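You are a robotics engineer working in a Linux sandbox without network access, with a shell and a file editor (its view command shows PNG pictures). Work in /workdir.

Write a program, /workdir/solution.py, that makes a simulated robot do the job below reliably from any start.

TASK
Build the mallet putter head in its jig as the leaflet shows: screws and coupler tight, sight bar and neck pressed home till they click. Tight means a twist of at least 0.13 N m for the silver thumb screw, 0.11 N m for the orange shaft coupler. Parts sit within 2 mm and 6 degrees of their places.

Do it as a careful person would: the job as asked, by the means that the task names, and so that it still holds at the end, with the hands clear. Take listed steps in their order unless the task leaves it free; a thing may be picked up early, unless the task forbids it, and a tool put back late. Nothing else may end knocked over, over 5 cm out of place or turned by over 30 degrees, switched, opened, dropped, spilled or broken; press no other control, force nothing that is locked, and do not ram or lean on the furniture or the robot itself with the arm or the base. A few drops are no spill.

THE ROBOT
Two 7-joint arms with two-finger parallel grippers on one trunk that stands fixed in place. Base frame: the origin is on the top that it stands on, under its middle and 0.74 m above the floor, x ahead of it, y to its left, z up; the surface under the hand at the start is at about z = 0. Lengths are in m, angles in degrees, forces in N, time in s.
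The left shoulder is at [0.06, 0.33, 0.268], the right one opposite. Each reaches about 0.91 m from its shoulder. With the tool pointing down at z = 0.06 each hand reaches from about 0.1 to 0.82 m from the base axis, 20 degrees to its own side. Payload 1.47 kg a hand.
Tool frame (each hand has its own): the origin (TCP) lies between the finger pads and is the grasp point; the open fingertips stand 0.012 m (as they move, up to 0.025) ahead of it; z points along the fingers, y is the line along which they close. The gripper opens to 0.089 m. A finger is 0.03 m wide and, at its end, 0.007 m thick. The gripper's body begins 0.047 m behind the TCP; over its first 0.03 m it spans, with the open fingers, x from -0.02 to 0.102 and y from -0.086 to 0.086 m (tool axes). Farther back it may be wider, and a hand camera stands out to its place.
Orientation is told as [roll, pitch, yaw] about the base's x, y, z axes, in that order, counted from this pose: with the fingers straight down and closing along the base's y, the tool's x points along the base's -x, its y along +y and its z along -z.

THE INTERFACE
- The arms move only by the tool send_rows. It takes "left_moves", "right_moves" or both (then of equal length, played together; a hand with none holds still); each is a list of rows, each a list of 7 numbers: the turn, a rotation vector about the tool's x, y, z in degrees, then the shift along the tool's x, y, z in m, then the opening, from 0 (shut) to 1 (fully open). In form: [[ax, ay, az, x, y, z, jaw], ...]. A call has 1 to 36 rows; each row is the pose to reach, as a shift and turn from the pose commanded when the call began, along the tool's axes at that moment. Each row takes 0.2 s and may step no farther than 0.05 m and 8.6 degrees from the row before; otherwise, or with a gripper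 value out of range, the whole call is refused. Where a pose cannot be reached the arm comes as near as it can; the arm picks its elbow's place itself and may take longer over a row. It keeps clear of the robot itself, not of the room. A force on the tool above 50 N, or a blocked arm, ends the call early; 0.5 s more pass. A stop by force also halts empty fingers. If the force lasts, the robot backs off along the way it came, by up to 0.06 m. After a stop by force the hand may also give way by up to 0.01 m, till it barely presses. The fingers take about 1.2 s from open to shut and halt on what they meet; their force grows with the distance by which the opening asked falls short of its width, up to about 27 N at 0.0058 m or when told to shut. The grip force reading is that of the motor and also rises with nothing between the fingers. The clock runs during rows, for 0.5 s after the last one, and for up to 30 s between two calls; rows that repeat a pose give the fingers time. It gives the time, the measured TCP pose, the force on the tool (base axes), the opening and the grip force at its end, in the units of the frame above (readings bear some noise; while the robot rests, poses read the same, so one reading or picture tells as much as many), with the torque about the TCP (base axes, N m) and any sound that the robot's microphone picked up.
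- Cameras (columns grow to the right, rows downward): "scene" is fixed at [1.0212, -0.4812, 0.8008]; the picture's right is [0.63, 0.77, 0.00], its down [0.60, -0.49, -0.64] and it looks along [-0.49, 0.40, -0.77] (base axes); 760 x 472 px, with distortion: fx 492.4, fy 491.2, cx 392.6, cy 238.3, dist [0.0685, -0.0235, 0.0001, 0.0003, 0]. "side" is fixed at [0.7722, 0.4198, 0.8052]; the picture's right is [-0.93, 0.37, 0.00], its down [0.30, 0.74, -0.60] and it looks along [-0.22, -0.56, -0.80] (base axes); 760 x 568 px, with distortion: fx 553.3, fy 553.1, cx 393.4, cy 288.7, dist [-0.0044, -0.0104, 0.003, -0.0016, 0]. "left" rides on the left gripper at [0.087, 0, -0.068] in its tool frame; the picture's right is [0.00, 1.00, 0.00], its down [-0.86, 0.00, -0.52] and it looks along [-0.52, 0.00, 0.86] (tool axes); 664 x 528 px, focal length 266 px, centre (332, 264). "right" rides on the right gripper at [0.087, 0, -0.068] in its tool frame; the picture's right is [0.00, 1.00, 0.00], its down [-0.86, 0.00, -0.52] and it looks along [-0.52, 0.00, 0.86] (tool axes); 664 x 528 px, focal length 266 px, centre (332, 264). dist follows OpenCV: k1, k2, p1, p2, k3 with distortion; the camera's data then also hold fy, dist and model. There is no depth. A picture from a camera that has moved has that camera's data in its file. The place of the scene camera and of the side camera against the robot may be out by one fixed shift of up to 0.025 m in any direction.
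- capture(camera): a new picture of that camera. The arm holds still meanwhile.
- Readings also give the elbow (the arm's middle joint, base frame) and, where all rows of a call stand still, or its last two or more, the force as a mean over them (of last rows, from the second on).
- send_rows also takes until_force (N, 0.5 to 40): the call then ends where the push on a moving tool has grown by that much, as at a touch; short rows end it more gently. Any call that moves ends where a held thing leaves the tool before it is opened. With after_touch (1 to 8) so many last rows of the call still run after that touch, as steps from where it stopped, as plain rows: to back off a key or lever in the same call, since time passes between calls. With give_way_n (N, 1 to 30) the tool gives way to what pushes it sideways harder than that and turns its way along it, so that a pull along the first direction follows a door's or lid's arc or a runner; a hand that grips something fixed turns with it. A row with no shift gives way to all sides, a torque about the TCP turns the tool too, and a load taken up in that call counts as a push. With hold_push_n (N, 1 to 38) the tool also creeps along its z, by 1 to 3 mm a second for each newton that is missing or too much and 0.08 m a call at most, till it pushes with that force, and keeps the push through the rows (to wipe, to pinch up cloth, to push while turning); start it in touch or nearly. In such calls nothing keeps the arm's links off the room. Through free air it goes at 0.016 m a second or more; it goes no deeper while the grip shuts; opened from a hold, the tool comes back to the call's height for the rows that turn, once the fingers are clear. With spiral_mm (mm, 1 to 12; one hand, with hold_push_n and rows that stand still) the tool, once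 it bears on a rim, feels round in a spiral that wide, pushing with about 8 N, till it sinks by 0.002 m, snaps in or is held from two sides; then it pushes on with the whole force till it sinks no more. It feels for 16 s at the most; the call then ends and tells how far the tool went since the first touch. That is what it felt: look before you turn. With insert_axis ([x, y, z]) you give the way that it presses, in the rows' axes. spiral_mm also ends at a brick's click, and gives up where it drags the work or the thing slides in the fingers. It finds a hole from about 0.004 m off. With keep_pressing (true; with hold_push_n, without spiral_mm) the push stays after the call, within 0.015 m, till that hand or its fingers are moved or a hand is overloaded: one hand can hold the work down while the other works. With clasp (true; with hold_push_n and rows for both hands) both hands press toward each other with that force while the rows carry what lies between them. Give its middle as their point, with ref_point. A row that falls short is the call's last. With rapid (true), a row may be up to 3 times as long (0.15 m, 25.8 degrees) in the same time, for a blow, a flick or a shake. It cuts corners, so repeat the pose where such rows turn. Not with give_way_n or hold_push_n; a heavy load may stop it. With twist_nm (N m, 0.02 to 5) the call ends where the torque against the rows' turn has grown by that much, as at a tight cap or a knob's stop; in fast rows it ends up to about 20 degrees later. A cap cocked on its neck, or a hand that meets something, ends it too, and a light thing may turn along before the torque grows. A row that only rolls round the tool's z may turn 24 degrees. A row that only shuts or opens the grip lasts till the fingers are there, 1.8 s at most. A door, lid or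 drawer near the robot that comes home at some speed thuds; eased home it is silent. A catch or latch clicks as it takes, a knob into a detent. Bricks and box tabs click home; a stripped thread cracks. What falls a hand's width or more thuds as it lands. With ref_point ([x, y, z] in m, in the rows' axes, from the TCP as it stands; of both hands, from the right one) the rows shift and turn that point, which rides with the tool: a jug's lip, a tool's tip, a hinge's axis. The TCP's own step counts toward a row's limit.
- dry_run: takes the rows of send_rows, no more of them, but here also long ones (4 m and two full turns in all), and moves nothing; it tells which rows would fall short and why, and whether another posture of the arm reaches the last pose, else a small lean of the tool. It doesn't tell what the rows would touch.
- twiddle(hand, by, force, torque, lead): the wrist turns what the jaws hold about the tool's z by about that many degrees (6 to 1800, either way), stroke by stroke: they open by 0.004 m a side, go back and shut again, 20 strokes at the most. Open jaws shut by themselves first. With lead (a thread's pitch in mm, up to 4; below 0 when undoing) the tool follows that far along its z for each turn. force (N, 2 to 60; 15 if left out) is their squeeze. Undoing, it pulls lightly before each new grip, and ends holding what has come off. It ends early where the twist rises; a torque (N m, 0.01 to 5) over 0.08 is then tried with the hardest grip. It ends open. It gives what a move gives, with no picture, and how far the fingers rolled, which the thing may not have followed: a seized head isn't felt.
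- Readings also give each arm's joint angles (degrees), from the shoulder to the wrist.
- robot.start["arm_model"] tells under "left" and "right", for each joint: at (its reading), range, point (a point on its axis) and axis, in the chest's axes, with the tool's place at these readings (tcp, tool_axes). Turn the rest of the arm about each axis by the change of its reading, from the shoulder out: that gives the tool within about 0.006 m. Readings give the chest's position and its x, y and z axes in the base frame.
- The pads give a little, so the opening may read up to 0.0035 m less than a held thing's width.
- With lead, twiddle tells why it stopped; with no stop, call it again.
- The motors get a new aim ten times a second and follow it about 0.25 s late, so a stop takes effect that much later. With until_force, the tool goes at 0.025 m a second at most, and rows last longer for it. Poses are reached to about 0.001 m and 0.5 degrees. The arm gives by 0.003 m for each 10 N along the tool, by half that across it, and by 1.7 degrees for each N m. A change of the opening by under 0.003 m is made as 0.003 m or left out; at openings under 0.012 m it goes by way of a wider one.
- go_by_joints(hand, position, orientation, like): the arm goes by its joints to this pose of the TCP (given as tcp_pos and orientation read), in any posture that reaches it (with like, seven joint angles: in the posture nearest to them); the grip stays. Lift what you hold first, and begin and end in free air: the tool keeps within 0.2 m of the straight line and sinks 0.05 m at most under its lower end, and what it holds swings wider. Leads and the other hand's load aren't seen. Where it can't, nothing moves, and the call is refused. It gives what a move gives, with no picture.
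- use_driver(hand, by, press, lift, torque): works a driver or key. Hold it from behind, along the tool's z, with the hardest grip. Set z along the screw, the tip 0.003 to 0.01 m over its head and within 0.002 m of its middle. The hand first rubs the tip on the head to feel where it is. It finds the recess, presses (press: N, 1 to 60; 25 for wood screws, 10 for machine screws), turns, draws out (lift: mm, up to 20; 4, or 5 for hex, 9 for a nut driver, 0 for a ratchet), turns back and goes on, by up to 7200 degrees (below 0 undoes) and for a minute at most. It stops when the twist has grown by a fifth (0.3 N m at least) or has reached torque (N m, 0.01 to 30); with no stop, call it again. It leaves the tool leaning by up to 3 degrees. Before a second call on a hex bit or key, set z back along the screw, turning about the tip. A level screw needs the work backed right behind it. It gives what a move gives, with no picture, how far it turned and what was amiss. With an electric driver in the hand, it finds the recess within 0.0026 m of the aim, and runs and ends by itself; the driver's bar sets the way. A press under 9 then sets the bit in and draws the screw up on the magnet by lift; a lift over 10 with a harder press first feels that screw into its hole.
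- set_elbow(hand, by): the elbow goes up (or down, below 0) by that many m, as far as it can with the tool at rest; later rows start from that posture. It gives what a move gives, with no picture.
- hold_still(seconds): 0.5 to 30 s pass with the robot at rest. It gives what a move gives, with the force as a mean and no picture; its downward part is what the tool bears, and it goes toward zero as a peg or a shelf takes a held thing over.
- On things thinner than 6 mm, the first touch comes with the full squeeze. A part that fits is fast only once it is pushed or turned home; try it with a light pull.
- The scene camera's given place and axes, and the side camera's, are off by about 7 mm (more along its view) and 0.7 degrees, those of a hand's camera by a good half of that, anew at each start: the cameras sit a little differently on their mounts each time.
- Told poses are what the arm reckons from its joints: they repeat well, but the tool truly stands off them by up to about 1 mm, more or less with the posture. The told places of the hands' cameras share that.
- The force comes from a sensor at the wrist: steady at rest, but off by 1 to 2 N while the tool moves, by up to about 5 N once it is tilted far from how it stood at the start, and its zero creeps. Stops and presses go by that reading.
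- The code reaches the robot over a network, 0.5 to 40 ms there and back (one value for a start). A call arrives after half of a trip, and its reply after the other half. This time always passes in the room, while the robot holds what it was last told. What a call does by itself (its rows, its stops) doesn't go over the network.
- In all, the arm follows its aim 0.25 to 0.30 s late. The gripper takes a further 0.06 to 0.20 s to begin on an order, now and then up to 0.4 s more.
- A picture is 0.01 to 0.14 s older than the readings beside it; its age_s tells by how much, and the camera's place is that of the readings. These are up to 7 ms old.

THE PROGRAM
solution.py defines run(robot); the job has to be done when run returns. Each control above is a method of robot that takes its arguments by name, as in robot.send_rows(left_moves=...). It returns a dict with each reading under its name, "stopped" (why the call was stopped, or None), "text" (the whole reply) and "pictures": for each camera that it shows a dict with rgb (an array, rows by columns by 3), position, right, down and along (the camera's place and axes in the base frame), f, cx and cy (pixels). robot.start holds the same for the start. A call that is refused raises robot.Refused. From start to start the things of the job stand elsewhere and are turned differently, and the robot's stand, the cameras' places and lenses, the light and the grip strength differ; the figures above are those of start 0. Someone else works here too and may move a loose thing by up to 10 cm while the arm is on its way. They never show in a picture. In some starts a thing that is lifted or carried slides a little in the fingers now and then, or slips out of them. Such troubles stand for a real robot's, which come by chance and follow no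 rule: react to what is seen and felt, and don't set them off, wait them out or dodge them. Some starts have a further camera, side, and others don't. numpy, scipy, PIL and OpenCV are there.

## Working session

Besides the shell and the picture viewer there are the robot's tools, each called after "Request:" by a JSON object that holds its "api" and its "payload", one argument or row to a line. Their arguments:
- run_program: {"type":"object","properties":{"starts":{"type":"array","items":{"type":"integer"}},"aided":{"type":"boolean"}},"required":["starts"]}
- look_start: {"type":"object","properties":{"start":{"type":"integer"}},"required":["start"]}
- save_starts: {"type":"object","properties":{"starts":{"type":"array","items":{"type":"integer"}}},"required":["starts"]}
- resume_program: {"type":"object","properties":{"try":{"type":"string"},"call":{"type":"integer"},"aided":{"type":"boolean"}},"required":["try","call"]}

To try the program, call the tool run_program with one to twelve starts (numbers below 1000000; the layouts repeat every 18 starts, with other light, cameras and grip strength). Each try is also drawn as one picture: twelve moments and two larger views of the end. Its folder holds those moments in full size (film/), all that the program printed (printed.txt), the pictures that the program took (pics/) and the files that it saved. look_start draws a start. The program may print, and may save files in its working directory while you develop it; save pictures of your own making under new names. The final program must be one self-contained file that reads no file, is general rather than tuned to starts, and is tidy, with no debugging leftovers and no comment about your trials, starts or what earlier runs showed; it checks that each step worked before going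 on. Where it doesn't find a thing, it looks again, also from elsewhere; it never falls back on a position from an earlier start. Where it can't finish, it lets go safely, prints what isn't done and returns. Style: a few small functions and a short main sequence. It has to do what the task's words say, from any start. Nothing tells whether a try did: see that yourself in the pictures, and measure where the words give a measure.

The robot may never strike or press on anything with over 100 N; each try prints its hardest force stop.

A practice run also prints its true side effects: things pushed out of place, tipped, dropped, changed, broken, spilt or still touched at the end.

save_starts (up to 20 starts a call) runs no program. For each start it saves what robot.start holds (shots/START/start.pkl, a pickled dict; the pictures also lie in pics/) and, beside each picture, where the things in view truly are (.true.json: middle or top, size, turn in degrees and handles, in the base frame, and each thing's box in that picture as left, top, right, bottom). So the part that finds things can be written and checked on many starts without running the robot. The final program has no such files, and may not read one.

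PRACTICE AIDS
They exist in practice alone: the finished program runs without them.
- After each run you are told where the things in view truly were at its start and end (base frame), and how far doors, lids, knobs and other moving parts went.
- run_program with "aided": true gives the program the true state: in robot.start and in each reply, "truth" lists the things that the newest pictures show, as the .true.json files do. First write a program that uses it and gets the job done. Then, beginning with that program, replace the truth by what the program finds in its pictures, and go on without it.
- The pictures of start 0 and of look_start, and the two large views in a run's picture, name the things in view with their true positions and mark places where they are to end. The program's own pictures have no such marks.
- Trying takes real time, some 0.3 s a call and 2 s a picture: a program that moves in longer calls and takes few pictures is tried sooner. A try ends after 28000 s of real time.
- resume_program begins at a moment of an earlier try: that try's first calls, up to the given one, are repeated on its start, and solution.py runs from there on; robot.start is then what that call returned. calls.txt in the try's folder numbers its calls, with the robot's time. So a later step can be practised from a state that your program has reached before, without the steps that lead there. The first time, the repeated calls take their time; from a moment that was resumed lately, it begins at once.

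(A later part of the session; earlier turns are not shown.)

Request:
{"api": "run_program", "payload": {
  "starts": [114,115,116,117,118,119,120,121,122,123,124,125],
  "aided": false
}}

```text
start 114: the program ran to its end; ended at 1286 s after 516 calls; force stops 0; side effects: none; picture: runs/025_start114/film.png
truly, at the start (base frame, m): gold putter weight middle [0.574, -0.314, 0.008], turned -121.0 degrees; gold putter weight middle [0.532, -0.315, 0.008], turned -44.0 degrees; blue putter weight middle [0.574, -0.141, 0.017], turned 154.0 degrees; blue putter weight middle [0.655, -0.125, 0.008], turned -89.0 degrees; white face insert middle [0.619, -0.268, 0.017], turned 57.0 degrees; red damper strip middle [0.477, -0.202, 0.017], turned -93.0 degrees; green crown plate middle [0.459, -0.045, 0.017], turned -135.0 degrees; black ferrule middle [0.49, 0.241, 0.018], turned -14.0 degrees; silver thumb screw middle [0.587, 0.193, 0.01], turned 133.0 degrees; silver thumb screw middle [0.48, 0.405, 0.019], turned 34.0 degrees; white sight bar middle [0.616, 0.277, 0.015], turned -166.0 degrees; gray putter neck middle [0.517, 0.315, 0.05], turned 90.0 degrees; orange shaft coupler middle [0.547, 0.381, 0.018], turned -23.0 degrees; putter leaflet middle [0.246, 0.108, 0.133], turned 88.0 degrees; putter weight board middle [0.55, -0.17, 0.008], turned 90.0 degrees; mallet head middle [0.527, 0.09, 0.023], turned 90.0 degrees
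truly, at the end (base frame, m): gold putter weight middle [0.541, 0.13, 0.023], turned -28.0 degrees; gold putter weight middle [0.542, 0.05, 0.023], turned -133.0 degrees; blue putter weight middle [0.498, 0.107, 0.023], turned -166.0 degrees; blue putter weight middle [0.499, 0.073, 0.023], turned 147.0 degrees; white face insert middle [0.566, 0.091, 0.023], turned 90.0 degrees; red damper strip middle [0.556, 0.091, 0.023], turned 90.0 degrees; green crown plate middle [0.527, 0.091, 0.038], turned 90.0 degrees; black ferrule middle [0.573, 0.134, 0.078], turned -21.0 degrees; silver thumb screw middle [0.516, 0.125, 0.039], turned -102.0 degrees; silver thumb screw middle [0.517, 0.055, 0.039], turned 136.0 degrees; white sight bar middle [0.524, 0.091, 0.041], turned -90.0 degrees; gray putter neck middle [0.567, 0.134, 0.058], turned 91.0 degrees; orange shaft coupler middle [0.572, 0.134, 0.104], turned -14.0 degrees; putter weight board middle [0.55, -0.17, 0.008], turned 90.0 degrees; putter neck board middle [0.55, 0.315, 0.012], turned 90.0 degrees

start 115: the program ran to its end; ended at 1473 s after 562 calls; force stops 0; side effects: none; picture: runs/025_start115/film.png
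truly, at the start (base frame, m): gold putter weight middle [0.626, -0.185, 0.017], turned 38.0 degrees; gold putter weight middle [0.455, -0.23, 0.008], turned 59.0 degrees; blue putter weight middle [0.53, -0.251, 0.017], turned 139.0 degrees; blue putter weight middle [0.629, -0.084, 0.017], turned -20.0 degrees; white face insert middle [0.645, -0.025, 0.015], turned -159.0 degrees; red damper strip middle [0.647, -0.254, 0.014], turned -19.0 degrees; green crown plate middle [0.458, -0.027, 0.017], turned -162.0 degrees; black ferrule middle [0.462, 0.354, 0.007], turned 82.0 degrees; silver thumb screw middle [0.585, 0.451, 0.019], turned -59.0 degrees; silver thumb screw middle [0.478, 0.425, 0.019], turned 34.0 degrees; white sight bar middle [0.586, 0.39, 0.015], turned -30.0 degrees; gray putter neck middle [0.518, 0.364, 0.05], turned 90.0 degrees; orange shaft coupler middle [0.509, 0.257, 0.014], turned -61.0 degrees; putter leaflet middle [0.258, 0.196, 0.133], turned 92.0 degrees; putter neck board middle [0.551, 0.364, 0.012], turned 90.0 degrees; mallet head middle [0.527, 0.14, 0.023], turned 90.0 degrees
truly, at the end (base frame, m): gold putter weight middle [0.542, 0.181, 0.023], turned 32.0 degrees; gold putter weight middle [0.542, 0.101, 0.023], turned 63.0 degrees; blue putter weight middle [0.499, 0.123, 0.023], turned 102.0 degrees; blue putter weight middle [0.499, 0.157, 0.023], turned 17.0 degrees; white face insert middle [0.566, 0.141, 0.023], turned 90.0 degrees; red damper strip middle [0.556, 0.141, 0.023], turned 90.0 degrees; green crown plate middle [0.527, 0.141, 0.038], turned 89.0 degrees; black ferrule middle [0.573, 0.183, 0.078], turned -17.0 degrees; silver thumb screw middle [0.517, 0.106, 0.039], turned 111.0 degrees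; silver thumb screw middle [0.517, 0.176, 0.039], turned 137.0 degrees; white sight bar middle [0.524, 0.141, 0.041], turned -91.0 degrees; gray putter neck middle [0.568, 0.184, 0.058], turned 90.0 degrees; orange shaft coupler middle [0.573, 0.184, 0.104], turned 122.0 degrees; putter weight board middle [0.55, -0.12, 0.008], turned 90.0 degrees; putter neck board middle [0.551, 0.364, 0.012], turned 90.0 degrees; putter leaflet middle [0.258, 0.196, 0.133], turned 92.0 degrees

start 116: the program ran to its end; ended at 1474 s after 639 calls; force stops 0; side effects: none; picture: runs/025_start116/film.png
truly, at the start (base frame, m): gold putter weight middle [0.621, -0.323, 0.017], turned 29.0 degrees; gold putter weight middle [0.467, -0.308, 0.017], turned -138.0 degrees; blue putter weight middle [0.56, -0.135, 0.017], turned 158.0 degrees; blue putter weight middle [0.526, -0.326, 0.017], turned -23.0 degrees; white face insert middle [0.569, -0.182, 0.017], turned -45.0 degrees; red damper strip middle [0.585, -0.351, 0.017], turned -94.0 degrees; green crown plate middle [0.457, -0.155, 0.017], turned 16.0 degrees; black ferrule middle [0.488, 0.202, 0.018], turned 138.0 degrees; silver thumb screw middle [0.644, 0.268, 0.007], turned -55.0 degrees; silver thumb screw middle [0.479, 0.422, 0.007], turned 54.0 degrees; white sight bar middle [0.614, 0.178, 0.015], turned -59.0 degrees; gray putter neck middle [0.517, 0.265, 0.05], turned 90.0 degrees; orange shaft coupler middle [0.475, 0.295, 0.019], turned 103.0 degrees; putter weight board middle [0.549, -0.222, 0.008], turned 91.0 degrees; putter leaflet middle [0.26, 0.154, 0.133], turned 79.0 degrees; putter neck board middle [0.55, 0.265, 0.012], turned 90.0 degrees
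truly, at the end (base frame, m): gold putter weight middle [0.541, 0.0, 0.023], turned 26.0 degrees; gold putter weight middle [0.541, 0.081, 0.023], turned -140.0 degrees; blue putter weight middle [0.498, 0.057, 0.023], turned -144.0 degrees; blue putter weight middle [0.498, 0.023, 0.023], turned -73.0 degrees; white face insert middle [0.566, 0.041, 0.023], turned 90.0 degrees; red damper strip middle [0.556, 0.041, 0.023], turned -90.0 degrees; green crown plate middle [0.527, 0.041, 0.038], turned 89.0 degrees; black ferrule middle [0.572, 0.083, 0.078], turned 145.0 degrees; silver thumb screw middle [0.516, 0.006, 0.039], turned -43.0 degrees; silver thumb screw middle [0.517, 0.076, 0.039], turned -146.0 degrees; white sight bar middle [0.524, 0.041, 0.041], turned -91.0 degrees; gray putter neck middle [0.567, 0.083, 0.058], turned 88.0 degrees; orange shaft coupler middle [0.573, 0.083, 0.104], turned 30.0 degrees; putter weight board middle [0.549, -0.222, 0.008], turned 91.0 degrees; putter neck board middle [0.55, 0.265, 0.012], turned 90.0 degrees; putter leaflet middle [0.26, 0.154, 0.133], turned 79.0 degrees

start 117: the program ran to its end; ended at 1401 s after 622 calls; force stops 0; side effects: none; picture: runs/025_start117/film.png
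truly, at the start (base frame, m): gold putter weight middle [0.537, -0.461, 0.017], turned 45.0 degrees; gold putter weight middle [0.452, -0.419, 0.017], turned 76.0 degrees; blue putter weight middle [0.487, -0.451, 0.017], turned 141.0 degrees; blue putter weight middle [0.384, -0.377, 0.008], turned -179.0 degrees; white face insert middle [0.591, -0.262, 0.017], turned 103.0 degrees; red damper strip middle [0.532, -0.377, 0.017], turned 81.0 degrees; green crown plate middle [0.453, -0.257, 0.023], turned -2.0 degrees; black ferrule middle [0.472, 0.208, 0.018], turned -87.0 degrees; silver thumb screw middle [0.579, 0.287, 0.014], turned 83.0 degrees; silver thumb screw middle [0.58, 0.221, 0.01], turned 76.0 degrees; white sight bar middle [0.54, 0.16, 0.015], turned 90.0 degrees; gray putter neck middle [0.467, 0.165, 0.05], turned 90.0 degrees; orange shaft coupler middle [0.533, 0.276, 0.013], turned 47.0 degrees; putter weight board middle [0.503, -0.329, 0.008], turned 84.0 degrees; putter neck board middle [0.5, 0.165, 0.012], turned 90.0 degrees; mallet head middle [0.477, -0.06, 0.023], turned 90.0 degrees
truly, at the end (base frame, m): gold putter weight middle [0.492, -0.02, 0.023], turned 45.0 degrees; gold putter weight middle [0.491, -0.1, 0.023], turned 60.0 degrees; blue putter weight middle [0.448, -0.077, 0.023], turned 93.0 degrees; blue putter weight middle [0.448, -0.043, 0.023], turned -139.0 degrees; white face insert middle [0.515, -0.06, 0.023], turned 90.0 degrees; red damper strip middle [0.505, -0.06, 0.023], turned 90.0 degrees; green crown plate middle [0.477, -0.059, 0.038], turned 90.0 degrees; black ferrule middle [0.523, -0.017, 0.078], turned -32.0 degrees; silver thumb screw middle [0.466, -0.025, 0.039], turned 42.0 degrees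; silver thumb screw middle [0.466, -0.095, 0.039], turned 62.0 degrees; white sight bar middle [0.473, -0.059, 0.041], turned 90.0 degrees; gray putter neck middle [0.517, -0.017, 0.058], turned 89.0 degrees; orange shaft coupler middle [0.523, -0.017, 0.104], turned -12.0 degrees; putter weight board middle [0.503, -0.329, 0.008], turned 84.0 degrees; putter neck board middle [0.5, 0.165, 0.012], turned 90.0 degrees

start 118: the program ran to its end; ended at 1314 s after 607 calls; force stops 0; side effects: none; picture: runs/025_start118/film.png
truly, at the start (base frame, m): gold putter weight middle [0.649, -0.406, 0.008], turned 112.0 degrees; gold putter weight middle [0.527, -0.463, 0.017], turned -137.0 degrees; blue putter weight middle [0.464, -0.351, 0.017], turned 98.0 degrees; blue putter weight middle [0.59, -0.454, 0.017], turned -76.0 degrees; white face insert middle [0.56, -0.29, 0.017], turned -75.0 degrees; red damper strip middle [0.641, -0.233, 0.008], turned -88.0 degrees; green crown plate middle [0.462, -0.257, 0.019], turned -39.0 degrees; black ferrule middle [0.485, 0.07, 0.018], turned -41.0 degrees; silver thumb screw middle [0.589, 0.252, 0.019], turned -16.0 degrees; silver thumb screw middle [0.577, 0.215, 0.019], turned -126.0 degrees; white sight bar middle [0.448, 0.202, 0.006], turned 173.0 degrees; gray putter neck middle [0.517, 0.165, 0.05], turned 90.0 degrees; orange shaft coupler middle [0.64, 0.224, 0.009], turned 8.0 degrees; mallet head middle [0.527, -0.06, 0.023], turned 90.0 degrees; putter jig middle [0.53, -0.06, 0.01], turned 90.0 degrees; putter neck board middle [0.55, 0.165, 0.012], turned 90.0 degrees
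truly, at the end (base frame, m): gold putter weight middle [0.541, -0.1, 0.023], turned 116.0 degrees; gold putter weight middle [0.543, -0.02, 0.023], turned -145.0 degrees; blue putter weight middle [0.498, -0.076, 0.023], turned 56.0 degrees; blue putter weight middle [0.499, -0.043, 0.023], turned -35.0 degrees; white face insert middle [0.566, -0.06, 0.023], turned 89.0 degrees; red damper strip middle [0.556, -0.06, 0.023], turned 89.0 degrees; green crown plate middle [0.527, -0.06, 0.038], turned 89.0 degrees; black ferrule middle [0.573, -0.018, 0.078], turned -47.0 degrees; silver thumb screw middle [0.516, -0.095, 0.039], turned 109.0 degrees; silver thumb screw middle [0.517, -0.025, 0.039], turned 144.0 degrees; white sight bar middle [0.524, -0.06, 0.041], turned 89.0 degrees; gray putter neck middle [0.568, -0.018, 0.058], turned 90.0 degrees; orange shaft coupler middle [0.573, -0.018, 0.104], turned 29.0 degrees; putter weight board middle [0.538, -0.331, 0.008], turned 86.0 degrees; putter neck board middle [0.55, 0.165, 0.012], turned 90.0 degrees

start 119: the program ran to its end; ended at 1225 s after 501 calls; force stops 0; side effects: none; picture: runs/025_start119/film.png
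truly, at the start (base frame, m): gold putter weight middle [0.664, -0.24, 0.008], turned 118.0 degrees; gold putter weight middle [0.596, -0.346, 0.017], turned 73.0 degrees; blue putter weight middle [0.644, -0.356, 0.008], turned 33.0 degrees; blue putter weight middle [0.472, -0.308, 0.017], turned 154.0 degrees; white face insert middle [0.604, -0.183, 0.017], turned 90.0 degrees; red damper strip middle [0.527, -0.343, 0.017], turned -3.0 degrees; green crown plate middle [0.484, -0.174, 0.022], turned -171.0 degrees; black ferrule middle [0.563, 0.296, 0.018], turned 169.0 degrees; silver thumb screw middle [0.554, 0.221, 0.019], turned -125.0 degrees; silver thumb screw middle [0.521, 0.292, 0.019], turned -70.0 degrees; white sight bar middle [0.47, 0.21, 0.013], turned 55.0 degrees; gray putter neck middle [0.522, 0.257, 0.05], turned 85.0 degrees; orange shaft coupler middle [0.497, 0.35, 0.019], turned -39.0 degrees; putter leaflet middle [0.248, 0.039, 0.133], turned 90.0 degrees; mallet head middle [0.527, 0.04, 0.023], turned 90.0 degrees; putter jig middle [0.53, 0.04, 0.01], turned 90.0 degrees
truly, at the end (base frame, m): gold putter weight middle [0.541, 0.0, 0.023], turned 117.0 degrees; gold putter weight middle [0.541, 0.081, 0.023], turned 62.0 degrees; blue putter weight middle [0.498, 0.023, 0.023], turned 13.0 degrees; blue putter weight middle [0.498, 0.057, 0.023], turned -153.0 degrees; white face insert middle [0.566, 0.041, 0.023], turned 90.0 degrees; red damper strip middle [0.556, 0.04, 0.023], turned 90.0 degrees; green crown plate middle [0.527, 0.04, 0.038], turned 89.0 degrees; black ferrule middle [0.573, 0.083, 0.078], turned 171.0 degrees; silver thumb screw middle [0.516, 0.075, 0.039], turned 174.0 degrees; silver thumb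 screw middle [0.516, 0.005, 0.039], turned 108.0 degrees; white sight bar middle [0.524, 0.04, 0.041], turned 89.0 degrees; gray putter neck middle [0.567, 0.083, 0.058], turned 90.0 degrees; orange shaft coupler middle [0.573, 0.083, 0.104], turned -149.0 degrees; putter weight board middle [0.548, -0.228, 0.008], turned 90.0 degrees; putter neck board middle [0.555, 0.254, 0.012], turned 84.0 degrees

start 120: the program ran to its end; ended at 1329 s after 597 calls; force stops 1, the hardest at 50 N; side effects: none; picture: runs/025_start120/film.png
truly, at the start (base frame, m): gold putter weight middle [0.653, -0.185, 0.008], turned 89.0 degrees; gold putter weight middle [0.584, -0.272, 0.017], turned -137.0 degrees; blue putter weight middle [0.454, -0.203, 0.008], turned 88.0 degrees; blue putter weight middle [0.583, -0.308, 0.017], turned -168.0 degrees; white face insert middle [0.606, -0.183, 0.017], turned 88.0 degrees; red damper strip middle [0.467, -0.375, 0.003], turned -175.0 degrees; green crown plate middle [0.507, -0.103, 0.021], turned -148.0 degrees; black ferrule middle [0.645, 0.237, 0.007], turned 91.0 degrees; silver thumb screw middle [0.507, 0.321, 0.019], turned 139.0 degrees; silver thumb screw middle [0.487, 0.206, 0.019], turned -123.0 degrees; white sight bar middle [0.623, 0.307, 0.015], turned 177.0 degrees; gray putter neck middle [0.517, 0.265, 0.05], turned 90.0 degrees; orange shaft coupler middle [0.484, 0.142, 0.009], turned -79.0 degrees; putter weight board middle [0.548, -0.226, 0.008], turned 88.0 degrees; putter leaflet middle [0.243, 0.059, 0.133], turned 79.0 degrees; putter neck board middle [0.55, 0.265, 0.012], turned 90.0 degrees
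truly, at the end (base frame, m): gold putter weight middle [0.541, 0.0, 0.023], turned 49.0 degrees; gold putter weight middle [0.543, 0.08, 0.023], turned -135.0 degrees; blue putter weight middle [0.499, 0.023, 0.023], turned 108.0 degrees; blue putter weight middle [0.499, 0.057, 0.023], turned -128.0 degrees; white face insert middle [0.566, 0.04, 0.023], turned 89.0 degrees; red damper strip middle [0.556, 0.04, 0.023], turned 89.0 degrees; green crown plate middle [0.527, 0.04, 0.038], turned 89.0 degrees; black ferrule middle [0.574, 0.083, 0.078], turned 66.0 degrees; silver thumb screw middle [0.517, 0.075, 0.039], turned 90.0 degrees; silver thumb screw middle [0.516, 0.006, 0.039], turned 134.0 degrees; white sight bar middle [0.524, 0.041, 0.041], turned 89.0 degrees; gray putter neck middle [0.568, 0.083, 0.058], turned 89.0 degrees; orange shaft coupler middle [0.573, 0.083, 0.104], turned -105.0 degrees; putter weight board middle [0.548, -0.226, 0.008], turned 88.0 degrees; putter neck board middle [0.55, 0.265, 0.012], turned 90.0 degrees

start 121: the program ran to its end; ended at 1337 s after 548 calls; force stops 0; side effects: none; picture: runs/025_start121/film.png
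truly, at the start (base frame, m): gold putter weight middle [0.46, -0.312, 0.008], turned -29.0 degrees; gold putter weight middle [0.554, -0.18, 0.017], turned -52.0 degrees; blue putter weight middle [0.482, -0.259, 0.017], turned -79.0 degrees; blue putter weight middle [0.634, -0.171, 0.008], turned -35.0 degrees; white face insert middle [0.573, -0.121, 0.017], turned 90.0 degrees; red damper strip middle [0.563, -0.278, 0.017], turned -31.0 degrees; green crown plate middle [0.485, -0.099, 0.023], turned 90.0 degrees; black ferrule middle [0.594, 0.213, 0.018], turned -145.0 degrees; silver thumb screw middle [0.541, 0.19, 0.007], turned -126.0 degrees; silver thumb screw middle [0.65, 0.203, 0.007], turned -16.0 degrees; white sight bar middle [0.566, 0.366, 0.015], turned 13.0 degrees; gray putter neck middle [0.526, 0.313, 0.05], turned 86.0 degrees; orange shaft coupler middle [0.502, 0.27, 0.018], turned 88.0 degrees; mallet head middle [0.527, 0.09, 0.023], turned 90.0 degrees; putter jig middle [0.53, 0.09, 0.01], turned 90.0 degrees; putter leaflet middle [0.26, -0.025, 0.133], turned 98.0 degrees
truly, at the end (base frame, m): gold putter weight middle [0.541, 0.05, 0.023], turned 63.0 degrees; gold putter weight middle [0.543, 0.13, 0.023], turned -59.0 degrees; blue putter weight middle [0.499, 0.107, 0.023], turned -24.0 degrees; blue putter weight middle [0.499, 0.074, 0.023], turned -79.0 degrees; white face insert middle [0.566, 0.09, 0.023], turned 89.0 degrees; red damper strip middle [0.556, 0.09, 0.023], turned -91.0 degrees; green crown plate middle [0.527, 0.09, 0.038], turned 89.0 degrees; black ferrule middle [0.573, 0.132, 0.078], turned 157.0 degrees; silver thumb screw middle [0.517, 0.126, 0.039], turned 85.0 degrees; silver thumb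 screw middle [0.516, 0.056, 0.039], turned -86.0 degrees; white sight bar middle [0.524, 0.09, 0.041], turned 89.0 degrees; gray putter neck middle [0.568, 0.133, 0.058], turned 89.0 degrees; orange shaft coupler middle [0.573, 0.133, 0.104], turned 30.0 degrees; putter weight board middle [0.516, -0.166, 0.008], turned 90.0 degrees; putter neck board middle [0.559, 0.311, 0.012], turned 86.0 degrees; putter leaflet middle [0.26, -0.025, 0.133], turned 98.0 degrees

start 122: the program ran to its end; ended at 1289 s after 546 calls; force stops 0; side effects: none; picture: runs/025_start122/film.png
truly, at the start (base frame, m): gold putter weight middle [0.576, -0.382, 0.017], turned 136.0 degrees; gold putter weight middle [0.478, -0.358, 0.017], turned 101.0 degrees; blue putter weight middle [0.448, -0.391, 0.008], turned -94.0 degrees; blue putter weight middle [0.557, -0.283, 0.017], turned 88.0 degrees; white face insert middle [0.526, -0.406, 0.016], turned 119.0 degrees; red damper strip middle [0.606, -0.315, 0.017], turned 88.0 degrees; green crown plate middle [0.553, -0.18, 0.022], turned 176.0 degrees; black ferrule middle [0.555, 0.144, 0.018], turned -118.0 degrees; silver thumb screw middle [0.65, 0.348, 0.007], turned -147.0 degrees; silver thumb screw middle [0.601, 0.112, 0.019], turned -175.0 degrees; white sight bar middle [0.626, 0.167, 0.015], turned -94.0 degrees; gray putter neck middle [0.52, 0.206, 0.05], turned 89.0 degrees; orange shaft coupler middle [0.588, 0.233, 0.019], turned -89.0 degrees; putter leaflet middle [0.296, 0.094, 0.133], turned 101.0 degrees; putter weight board middle [0.552, -0.268, 0.008], turned 88.0 degrees; mallet head middle [0.527, -0.01, 0.023], turned 90.0 degrees
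truly, at the end (base frame, m): gold putter weight middle [0.543, 0.03, 0.023], turned 134.0 degrees; gold putter weight middle [0.542, -0.05, 0.023], turned 100.0 degrees; blue putter weight middle [0.499, -0.027, 0.023], turned -126.0 degrees; blue putter weight middle [0.5, 0.007, 0.023], turned 125.0 degrees; white face insert middle [0.566, -0.011, 0.023], turned 89.0 degrees; red damper strip middle [0.556, -0.01, 0.023], turned 89.0 degrees; green crown plate middle [0.527, -0.01, 0.038], turned 89.0 degrees; black ferrule middle [0.574, 0.032, 0.078], turned -117.0 degrees; silver thumb screw middle [0.518, 0.025, 0.039], turned 51.0 degrees; silver thumb screw middle [0.516, -0.045, 0.039], turned 133.0 degrees; white sight bar middle [0.524, -0.01, 0.041], turned -91.0 degrees; gray putter neck middle [0.569, 0.032, 0.058], turned 89.0 degrees; orange shaft coupler middle [0.574, 0.032, 0.104], turned 27.0 degrees; putter weight board middle [0.552, -0.268, 0.008], turned 88.0 degrees; putter neck board middle [0.553, 0.205, 0.012], turned 88.0 degrees; putter leaflet middle [0.296, 0.094, 0.133], turned 101.0 degrees

start 123: the program ran to its end; ended at 1559 s after 614 calls; force stops 0; side effects: none; picture: runs/025_start123/film.png
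truly, at the start (base frame, m): gold putter weight middle [0.656, -0.218, 0.008], turned 88.0 degrees; gold putter weight middle [0.473, -0.203, 0.017], turned 44.0 degrees; blue putter weight middle [0.48, -0.27, 0.017], turned 73.0 degrees; blue putter weight middle [0.633, -0.094, 0.017], turned -96.0 degrees; white face insert middle [0.572, -0.299, 0.017], turned -19.0 degrees; red damper strip middle [0.605, -0.215, 0.017], turned 90.0 degrees; green crown plate middle [0.515, -0.076, 0.023], turned -169.0 degrees; black ferrule middle [0.453, 0.338, 0.007], turned 88.0 degrees; silver thumb screw middle [0.487, 0.282, 0.019], turned -147.0 degrees; silver thumb screw middle [0.546, 0.225, 0.019], turned 36.0 degrees; white sight bar middle [0.56, 0.311, 0.015], turned 175.0 degrees; gray putter neck middle [0.517, 0.315, 0.05], turned 90.0 degrees; orange shaft coupler middle [0.524, 0.277, 0.018], turned 52.0 degrees; putter leaflet middle [0.265, -0.016, 0.133], turned 88.0 degrees; putter weight board middle [0.55, -0.17, 0.008], turned 90.0 degrees; mallet head middle [0.527, 0.09, 0.023], turned 90.0 degrees
truly, at the end (base frame, m): gold putter weight middle [0.541, 0.05, 0.023], turned 10.0 degrees; gold putter weight middle [0.542, 0.13, 0.023], turned 43.0 degrees; blue putter weight middle [0.499, 0.107, 0.023], turned 114.0 degrees; blue putter weight middle [0.498, 0.073, 0.023], turned -146.0 degrees; white face insert middle [0.566, 0.09, 0.023], turned 89.0 degrees; red damper strip middle [0.556, 0.09, 0.023], turned -91.0 degrees; green crown plate middle [0.526, 0.091, 0.038], turned 89.0 degrees; black ferrule middle [0.573, 0.133, 0.078], turned 113.0 degrees; silver thumb screw middle [0.516, 0.055, 0.039], turned 154.0 degrees;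 silver thumb screw middle [0.517, 0.125, 0.039], turned -64.0 degrees; white sight bar middle [0.523, 0.091, 0.041], turned 89.0 degrees; gray putter neck middle [0.568, 0.133, 0.058], turned 89.0 degrees; orange shaft coupler middle [0.573, 0.133, 0.104], turned -14.0 degrees; putter weight board middle [0.55, -0.17, 0.008], turned 90.0 degrees; putter neck board middle [0.552, 0.315, 0.012], turned 90.0 degrees; putter leaflet middle [0.265, -0.016, 0.133], turned 88.0 degrees

start 124: the program ran to its end; ended at 1165 s after 529 calls; force stops 0; side effects: none; picture: runs/025_start124/film.png
truly, at the start (base frame, m): gold putter weight middle [0.463, -0.359, 0.017], turned -129.0 degrees; gold putter weight middle [0.472, -0.278, 0.017], turned 109.0 degrees; blue putter weight middle [0.59, -0.366, 0.017], turned -31.0 degrees; blue putter weight middle [0.493, -0.237, 0.017], turned 142.0 degrees; white face insert middle [0.574, -0.173, 0.017], turned 119.0 degrees; red damper strip middle [0.547, -0.394, 0.017], turned 121.0 degrees; green crown plate middle [0.454, -0.139, 0.016], turned 159.0 degrees; black ferrule middle [0.545, 0.297, 0.018], turned 29.0 degrees; silver thumb screw middle [0.618, 0.294, 0.019], turned 114.0 degrees; silver thumb screw middle [0.506, 0.123, 0.019], turned -159.0 degrees; white sight bar middle [0.584, 0.098, 0.009], turned 42.0 degrees; gray putter neck middle [0.517, 0.211, 0.05], turned 96.0 degrees; orange shaft coupler middle [0.503, 0.319, 0.013], turned 26.0 degrees; putter leaflet middle [0.252, -0.029, 0.133], turned 85.0 degrees; putter weight board middle [0.545, -0.263, 0.008], turned 91.0 degrees; mallet head middle [0.527, -0.01, 0.023], turned 90.0 degrees
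truly, at the end (base frame, m): gold putter weight middle [0.541, -0.05, 0.023], turned -125.0 degrees; gold putter weight middle [0.542, 0.03, 0.023], turned 110.0 degrees; blue putter weight middle [0.499, 0.007, 0.023], turned 20.0 degrees; blue putter weight middle [0.499, -0.026, 0.023], turned 102.0 degrees; white face insert middle [0.566, -0.01, 0.023], turned 89.0 degrees; red damper strip middle [0.556, -0.01, 0.023], turned 89.0 degrees; green crown plate middle [0.526, -0.01, 0.038], turned 89.0 degrees; black ferrule middle [0.574, 0.032, 0.078], turned 23.0 degrees; silver thumb screw middle [0.516, -0.044, 0.039], turned 142.0 degrees; silver thumb screw middle [0.517, 0.026, 0.039], turned 143.0 degrees; white sight bar middle [0.523, -0.01, 0.041], turned -91.0 degrees; gray putter neck middle [0.568, 0.033, 0.058], turned 89.0 degrees; orange shaft coupler middle [0.573, 0.032, 0.104], turned -17.0 degrees; putter weight board middle [0.545, -0.263, 0.008], turned 91.0 degrees; putter neck board middle [0.551, 0.214, 0.012], turned 96.0 degrees

start 125: the program ran to its end; ended at 1297 s after 550 calls; force stops 0; side effects: none; picture: runs/025_start125/film.png
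truly, at the start (base frame, m): gold putter weight middle [0.418, -0.224, 0.017], turned 65.0 degrees; gold putter weight middle [0.618, -0.336, 0.008], turned -101.0 degrees; blue putter weight middle [0.594, -0.146, 0.008], turned -80.0 degrees; blue putter weight middle [0.525, -0.373, 0.008], turned 180.0 degrees; white face insert middle [0.595, -0.229, 0.004], turned 91.0 degrees; red damper strip middle [0.408, -0.361, 0.008], turned -95.0 degrees; green crown plate middle [0.467, -0.122, 0.022], turned -136.0 degrees; black ferrule middle [0.42, 0.175, 0.009], turned -59.0 degrees; silver thumb screw middle [0.578, 0.2, 0.019], turned 142.0 degrees; silver thumb screw middle [0.497, 0.203, 0.019], turned 148.0 degrees; white sight bar middle [0.57, 0.298, 0.015], turned 60.0 degrees; gray putter neck middle [0.476, 0.247, 0.05], turned 93.0 degrees; orange shaft coupler middle [0.548, 0.342, 0.018], turned -154.0 degrees; putter neck board middle [0.509, 0.249, 0.012], turned 93.0 degrees; mallet head middle [0.477, 0.04, 0.023], turned 90.0 degrees; putter jig middle [0.48, 0.04, 0.01], turned 90.0 degrees
truly, at the end (base frame, m): gold putter weight middle [0.492, 0.08, 0.023], turned 65.0 degrees; gold putter weight middle [0.491, 0.0, 0.023], turned -101.0 degrees; blue putter weight middle [0.449, 0.024, 0.023], turned -78.0 degrees; blue putter weight middle [0.449, 0.057, 0.023], turned 18.0 degrees; white face insert middle [0.516, 0.04, 0.023], turned 89.0 degrees; red damper strip middle [0.506, 0.04, 0.023], turned -91.0 degrees; green crown plate middle [0.477, 0.04, 0.038], turned 88.0 degrees; black ferrule middle [0.523, 0.083, 0.078], turned -60.0 degrees; silver thumb screw middle [0.466, 0.005, 0.039], turned 136.0 degrees; silver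 thumb screw middle [0.467, 0.075, 0.039], turned 161.0 degrees; white sight bar middle [0.474, 0.04, 0.041], turned 88.0 degrees; gray putter neck middle [0.518, 0.083, 0.058], turned 90.0 degrees; orange shaft coupler middle [0.523, 0.083, 0.104], turned 30.0 degrees; putter weight board middle [0.5, -0.22, 0.008], turned 90.0 degrees; putter neck board middle [0.509, 0.249, 0.012], turned 93.0 degrees
```

```bash
cd /workdir; for s in 114 115 116 117 118 119 120 121 122 123 124 125; do d=runs/025_start$s; echo "== $s printed: [$(cat $d/printed.txt | head -3)]"; done; ls runs/025_start120; head -20 runs/025_start120/calls.txt | cut -c1-220
```

```text
== 114 printed: []
== 115 printed: []
== 116 printed: []
== 117 printed: []
== 118 printed: []
== 119 printed: []
== 120 printed: []
== 121 printed: []
== 122 printed: []
== 123 printed: []
== 124 printed: []
== 125 printed: []
calls.txt
film
film.png
pics
printed.txt
solution.py
1 1.2 s send_rows
2 6.6 s go_by_joints
3 7.7 s send_rows
4 13.1 s go_by_joints
5 15.6 s send_rows
6 15.6 s capture
7 17.3 s send_rows
8 17.3 s capture
9 23.1 s send_rows
10 23.1 s capture
11 24.4 s send_rows
12 24.4 s capture
13 25.8 s send_rows
14 25.8 s capture
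15 27.1 s send_rows
16 27.1 s capture
17 28.7 s send_rows
18 28.7 s capture
19 30.2 s send_rows
20 30.2 s capture
```

View /workdir/runs/025_start120/film.png

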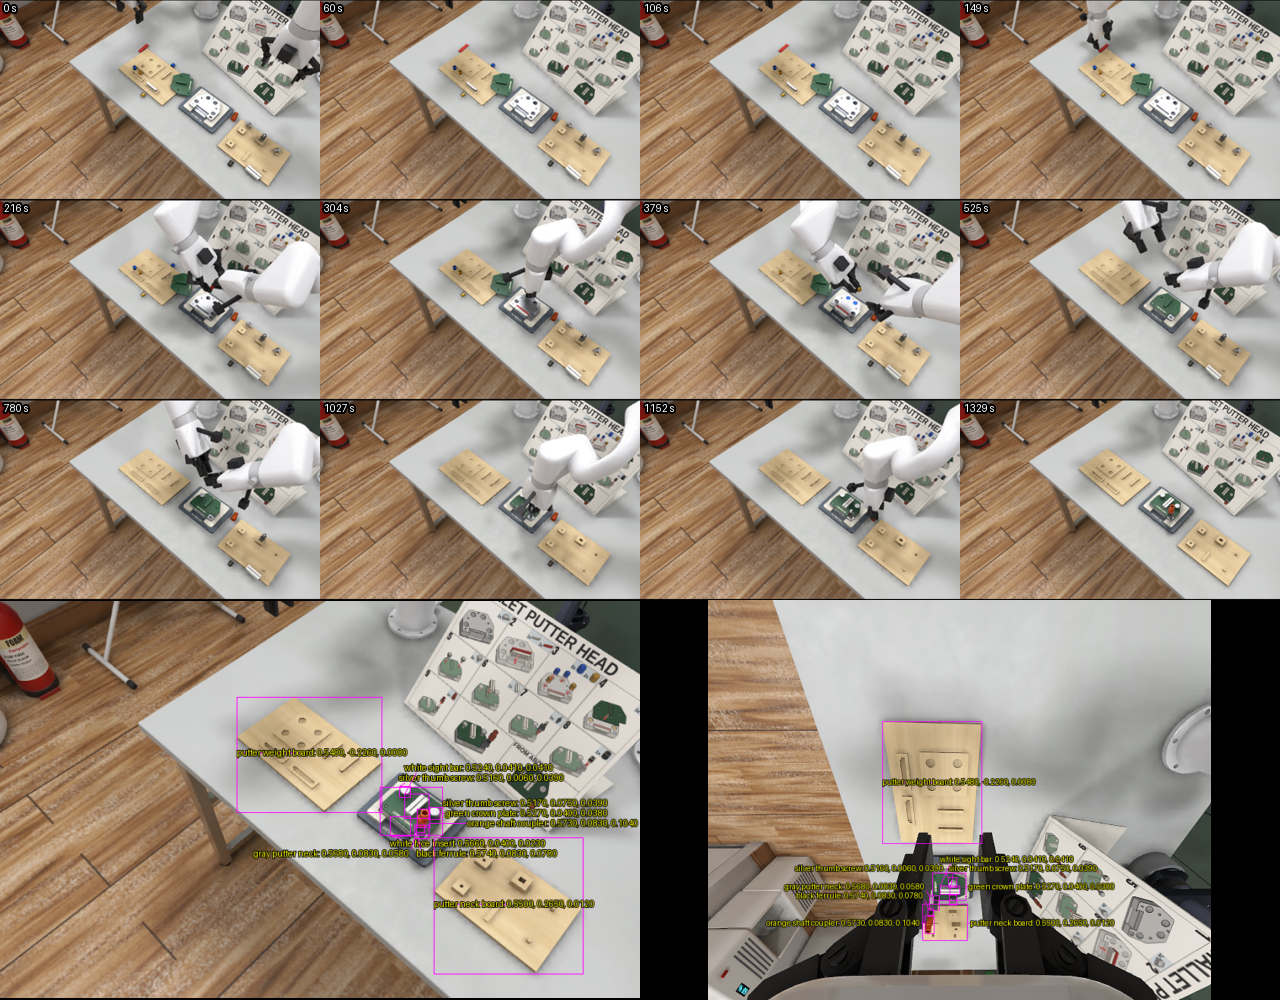

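```bash
cd /workdir; awk 'NF>4' runs/025_start120/calls.txt | cut -c1-200 | head -70; ls runs/025_start120/pics | head -5; ls runs/025_start120/pics | wc -l
```

```text
000_left.json
000_left.png
000_right.json
000_right.png
000_scene.json
338
```

```bash
cd /workdir; ls runs/025_start120/pics | sed -n 1,24p | tr '\n' ' '; echo; cat runs/025_start120/pics/$(ls runs/025_start120/pics | sed -n 21p); echo; ls runs/025_start120/film; awk '{print $4}' runs/025_start120/calls.txt | sort | uniq -c; cat src/e_hand.py; tail -3 runs/025_start120/calls.txt; head -c 600 runs/024_start60/calls.txt
```

```text
000_left.json 000_left.png 000_right.json 000_right.png 000_scene.json 000_scene.png 000_side.json 000_side.png 008_right.json 008_right.png 010_right.json 010_right.png 013_right.json 013_right.png 015_right.json 015_right.png 017_right.json 017_right.png 019_right.json 019_right.png 022_right.json 022_right.png 024_right.json 024_right.png 
{"position": [0.6209, -0.097, 0.1978], "right": [-1.0, -0.0011, 0.001], "down": [-0.0005, 0.8561, 0.5167], "along": [-0.0013, 0.5167, -0.8561], "f": 265.7, "cx": 332.0, "cy": 264.0, "age_s": 0.049}
00_0s.png
01_60s.png
02_106s.png
03_149s.png
04_216s.png
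05_304s.png
06_379s.png
07_525s.png
08_780s.png
09_1027s.png
10_1152s.png
11_1329s.png
    165 capture
      4 go_by_joints
    417 send_rows
     11 twiddle

# --------------------------------------------------------------------------------------------------------- moving

# From the shoulder to the wrist. The left upper arm bulges toward the leaflet and must not come down as far.
REACH = {'left': 660, 'right': 715}


def upright(at, yaw):
    """The tool's pose with the fingers straight down."""
    return pose(at, (0, 0, yaw)) @ DOWN


def lean_and_yaw(T):
    """Splits a tool's orientation into a yaw with the fingers down, followed by a lean (a rotation vector)."""
    lean = unit(np.cross((0, 0, -1), T[:3, 2])) * angle((0, 0, -1), T[:3, 2])
    flat = pose(turn=-lean) @ T @ DOWN
    return lean, np.degrees(np.arctan2(flat[1, 0], flat[0, 0]))


def wrap(degrees, middle=0.0):
    return (degrees - middle + 180) % 360 - 180 + middle


class Hand:
    """One arm with its gripper and camera; 'error' is how far the arm's own reckoning of the TCP is out."""

    def __init__(self, robot, name):
        self.robot, self.name, self.side = robot, name, 1 if name == 'left' else -1
        self.shoulder, self.reach = np.array([60, 330 * self.side, 268]), REACH[name]
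        self.mount, self.error, self.white, self.opening, self.other = MOUNT, np.zeros(3), 170, OPEN, None
        self.yaw, self.part, self.grip, self.clicked = 180 + 90 * self.side, None, None, False
        self.read(robot.start)

    def read(self, reply):
        self.reply = reply
        self.T = np.eye(4)
        self.T[:3, :3] = Rotation.from_euler('xyz', reply[f'{self.name}_orientation'], degrees=True).as_matrix()
        self.T = self.aim = placed(self.T @ DOWN, np.multiply(reply[f'{self.name}_tcp_pos'], 1000) - self.error)
        self.width = reply[f'{self.name}_grip_width'] * 1000
        self.joints = reply[f'{self.name}_joint angles']
        self.clicked |= bool(re.search('heard:.*(snap|click)', reply.get('text', '')))
        return reply

    def arm(self, T):
        """The way from the shoulder to the wrist."""
        return moved(T, np.array([0, 0, -247])) - self.shoulder

    def heading(self, T):
        """The arm's direction; the wrist's range of yaw begins and ends there."""
        return np.degrees(np.arctan2(*self.arm(T)[1::-1]))

    def can_reach(self, T):
        return 220 < norm(self.arm(T)) < self.reach and abs(wrap(lean_and_yaw(T)[1] - self.heading(T) - 180)) < 160

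    def is_twisted(self):
        """Whether the arm has drifted far from its natural posture."""
        return max(abs(self.joints[0] + self.side * self.heading(self.T)), abs(self.joints[2])) > 50

    def within_reach(self, T):
        """The pose, drawn toward the shoulder if it is too far out."""
        way = self.arm(T)
        excess = max(norm(way[:2]) - np.sqrt((self.reach - 3) ** 2 - way[2] ** 2), 0)
        return shift(*-excess * unit(way[:2])) @ T

    def path(self, goals, step):
        """The poses, a row apart, on straight lines through the goals, with the wrist kept inside its range."""
        lean, yaw = lean_and_yaw(self.aim)
        last = np.r_[self.aim[:3, 3], lean, wrap(yaw, self.heading(self.T) + 180 + self.side * self.joints[6])]
        for goal in goals:
            lean, yaw = lean_and_yaw(goal)
            near = abs(wrap(yaw - last[6])) < 25
            end = np.r_[goal[:3, 3], lean, wrap(yaw, last[6] if near else self.heading(goal) + 180)]
            change = end - last
            count = int(max(norm(change[:3]), 5.6 * (norm(change[3:6]) + abs(change[6]))) / step) + 1
            for k in *range(1, count + 1), count:
                x = last + change * k / count
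                yield pose(x[:3], x[3:6]) @ spin(z=x[6]) @ DOWN
            last = end

    def move(self, *goals, opening=None, step=45, **options):
        """Moves through the goals, if any, while the fingers go to the opening. Returns why it stopped early.

        Toward the leaflet it feels its way.
        """
        if goals and not options and rear(goals[-1]) < FREE:
            options = {'until_force': 8}
        self.opening = self.opening if opening is None else min(opening, OPEN)
        poses = list(self.path(goals or [self.aim], step))
        for start in range(0, len(poses), 36):
            batch = [inv(self.aim) @ T for T in poses[start:start + 36]]
            rows = np.array([[*turn_of(T), *T[:3, 3] / 1000, self.opening / OPEN] for T in batch]).tolist()
            aim = self.aim @ batch[-1]
            if self.read(self.robot.send_rows(**{f'{self.name}_moves': rows}, **options))['stopped']:
                break
            miss = inv(aim) @ self.T
            if norm(miss[:3, 3]) < 1:
                self.aim = aim @ pose(miss[:3, 3] / 3, turn_of(miss) / 3)
        if self.part and self.width < 1.5:
            part, self.part = self.part, None
            part.lose(self.T[:3, 3])
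            raise Failed(f'the {part.name} slipped out of the fingers')
        return self.reply['stopped']

    def push(self, force, **options):
        """Presses straight down with this force."""
        down = (-self.T[2, :3]).tolist()
        self.move(*[self.aim] * 4, hold_push_n=force, **options, **({'insert_axis': down} if options else {}))

    def twiddle(self, by):
        """Runs down the thread that is between the fingers. Returns why it stopped early."""
        return self.read(self.robot.twiddle(hand=self.name, by=by, force=15, lead=0.8))['stopped']

    def wrench(self, torque):
        """Gives what lies between the open fingers one slow stroke. Returns whether the twist rose to the torque."""
        start, opening = self.aim, self.opening
        self.move(opening=0)
        stopped = self.move(self.aim @ spin(z=45), step=8, twist_nm=torque)
        self.move(opening=opening)
        self.move(start)
        return 'torque' in (stopped or '')

    def swing(self, T):
        """Goes to a pose in free air by the joints, which brings the elbow back to its natural place."""
        heading = self.heading(T)
        like = [-self.side * heading, 0, 0, 110, 0, 70, self.side * wrap(lean_and_yaw(T)[1] - heading - 180)]
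        orientation = Rotation.from_matrix((T @ DOWN)[:3, :3]).as_euler('xyz', degrees=True)
        self.read(self.robot.go_by_joints(hand=self.name, position=((T[:3, 3] + self.error) / 1000).tolist(),
                                          orientation=orientation.tolist(), like=np.array(like).tolist()))

    def look(self):
        data = self.robot.capture(camera=self.name)['pictures'][self.name]
        grippers = [(self.T, gripper_boxes(round(self.width))[:-1]),
                    (self.other.T, gripper_boxes(round(self.other.width)))]
        return Picture(data, self.T, self.mount, grippers, self.white)

595 1324.0 s send_rows
596 1325.3 s send_rows
597 1329.0 s send_rows
1 1.2 s send_rows
2 6.4 s go_by_joints
3 7.6 s send_rows
4 12.8 s go_by_joints
5 15.2 s send_rows
6 15.2 s capture
7 16.8 s send_rows
8 16.8 s capture
9 21.1 s send_rows
10 21.1 s capture
11 22.5 s send_rows
12 22.5 s capture
13 23.9 s send_rows
14 23.9 s capture
15 25.2 s send_rows
16 25.2 s capture
17 26.7 s send_rows
18 26.7 s capture
19 28.3 s send_rows
20 28.3 s capture
21 30.0 s send_rows
22 30.0 s capture
23 31.6 s send_rows
24 31.6 s capture
25 33.2 s send_rows
26 33.2 s capture
27 34.8 s send_rows
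28 34.8 s capture
29 36.4 s send_rows
30 36.4 s capture
31 54.8 s send_rows
32 56.9 s se
```

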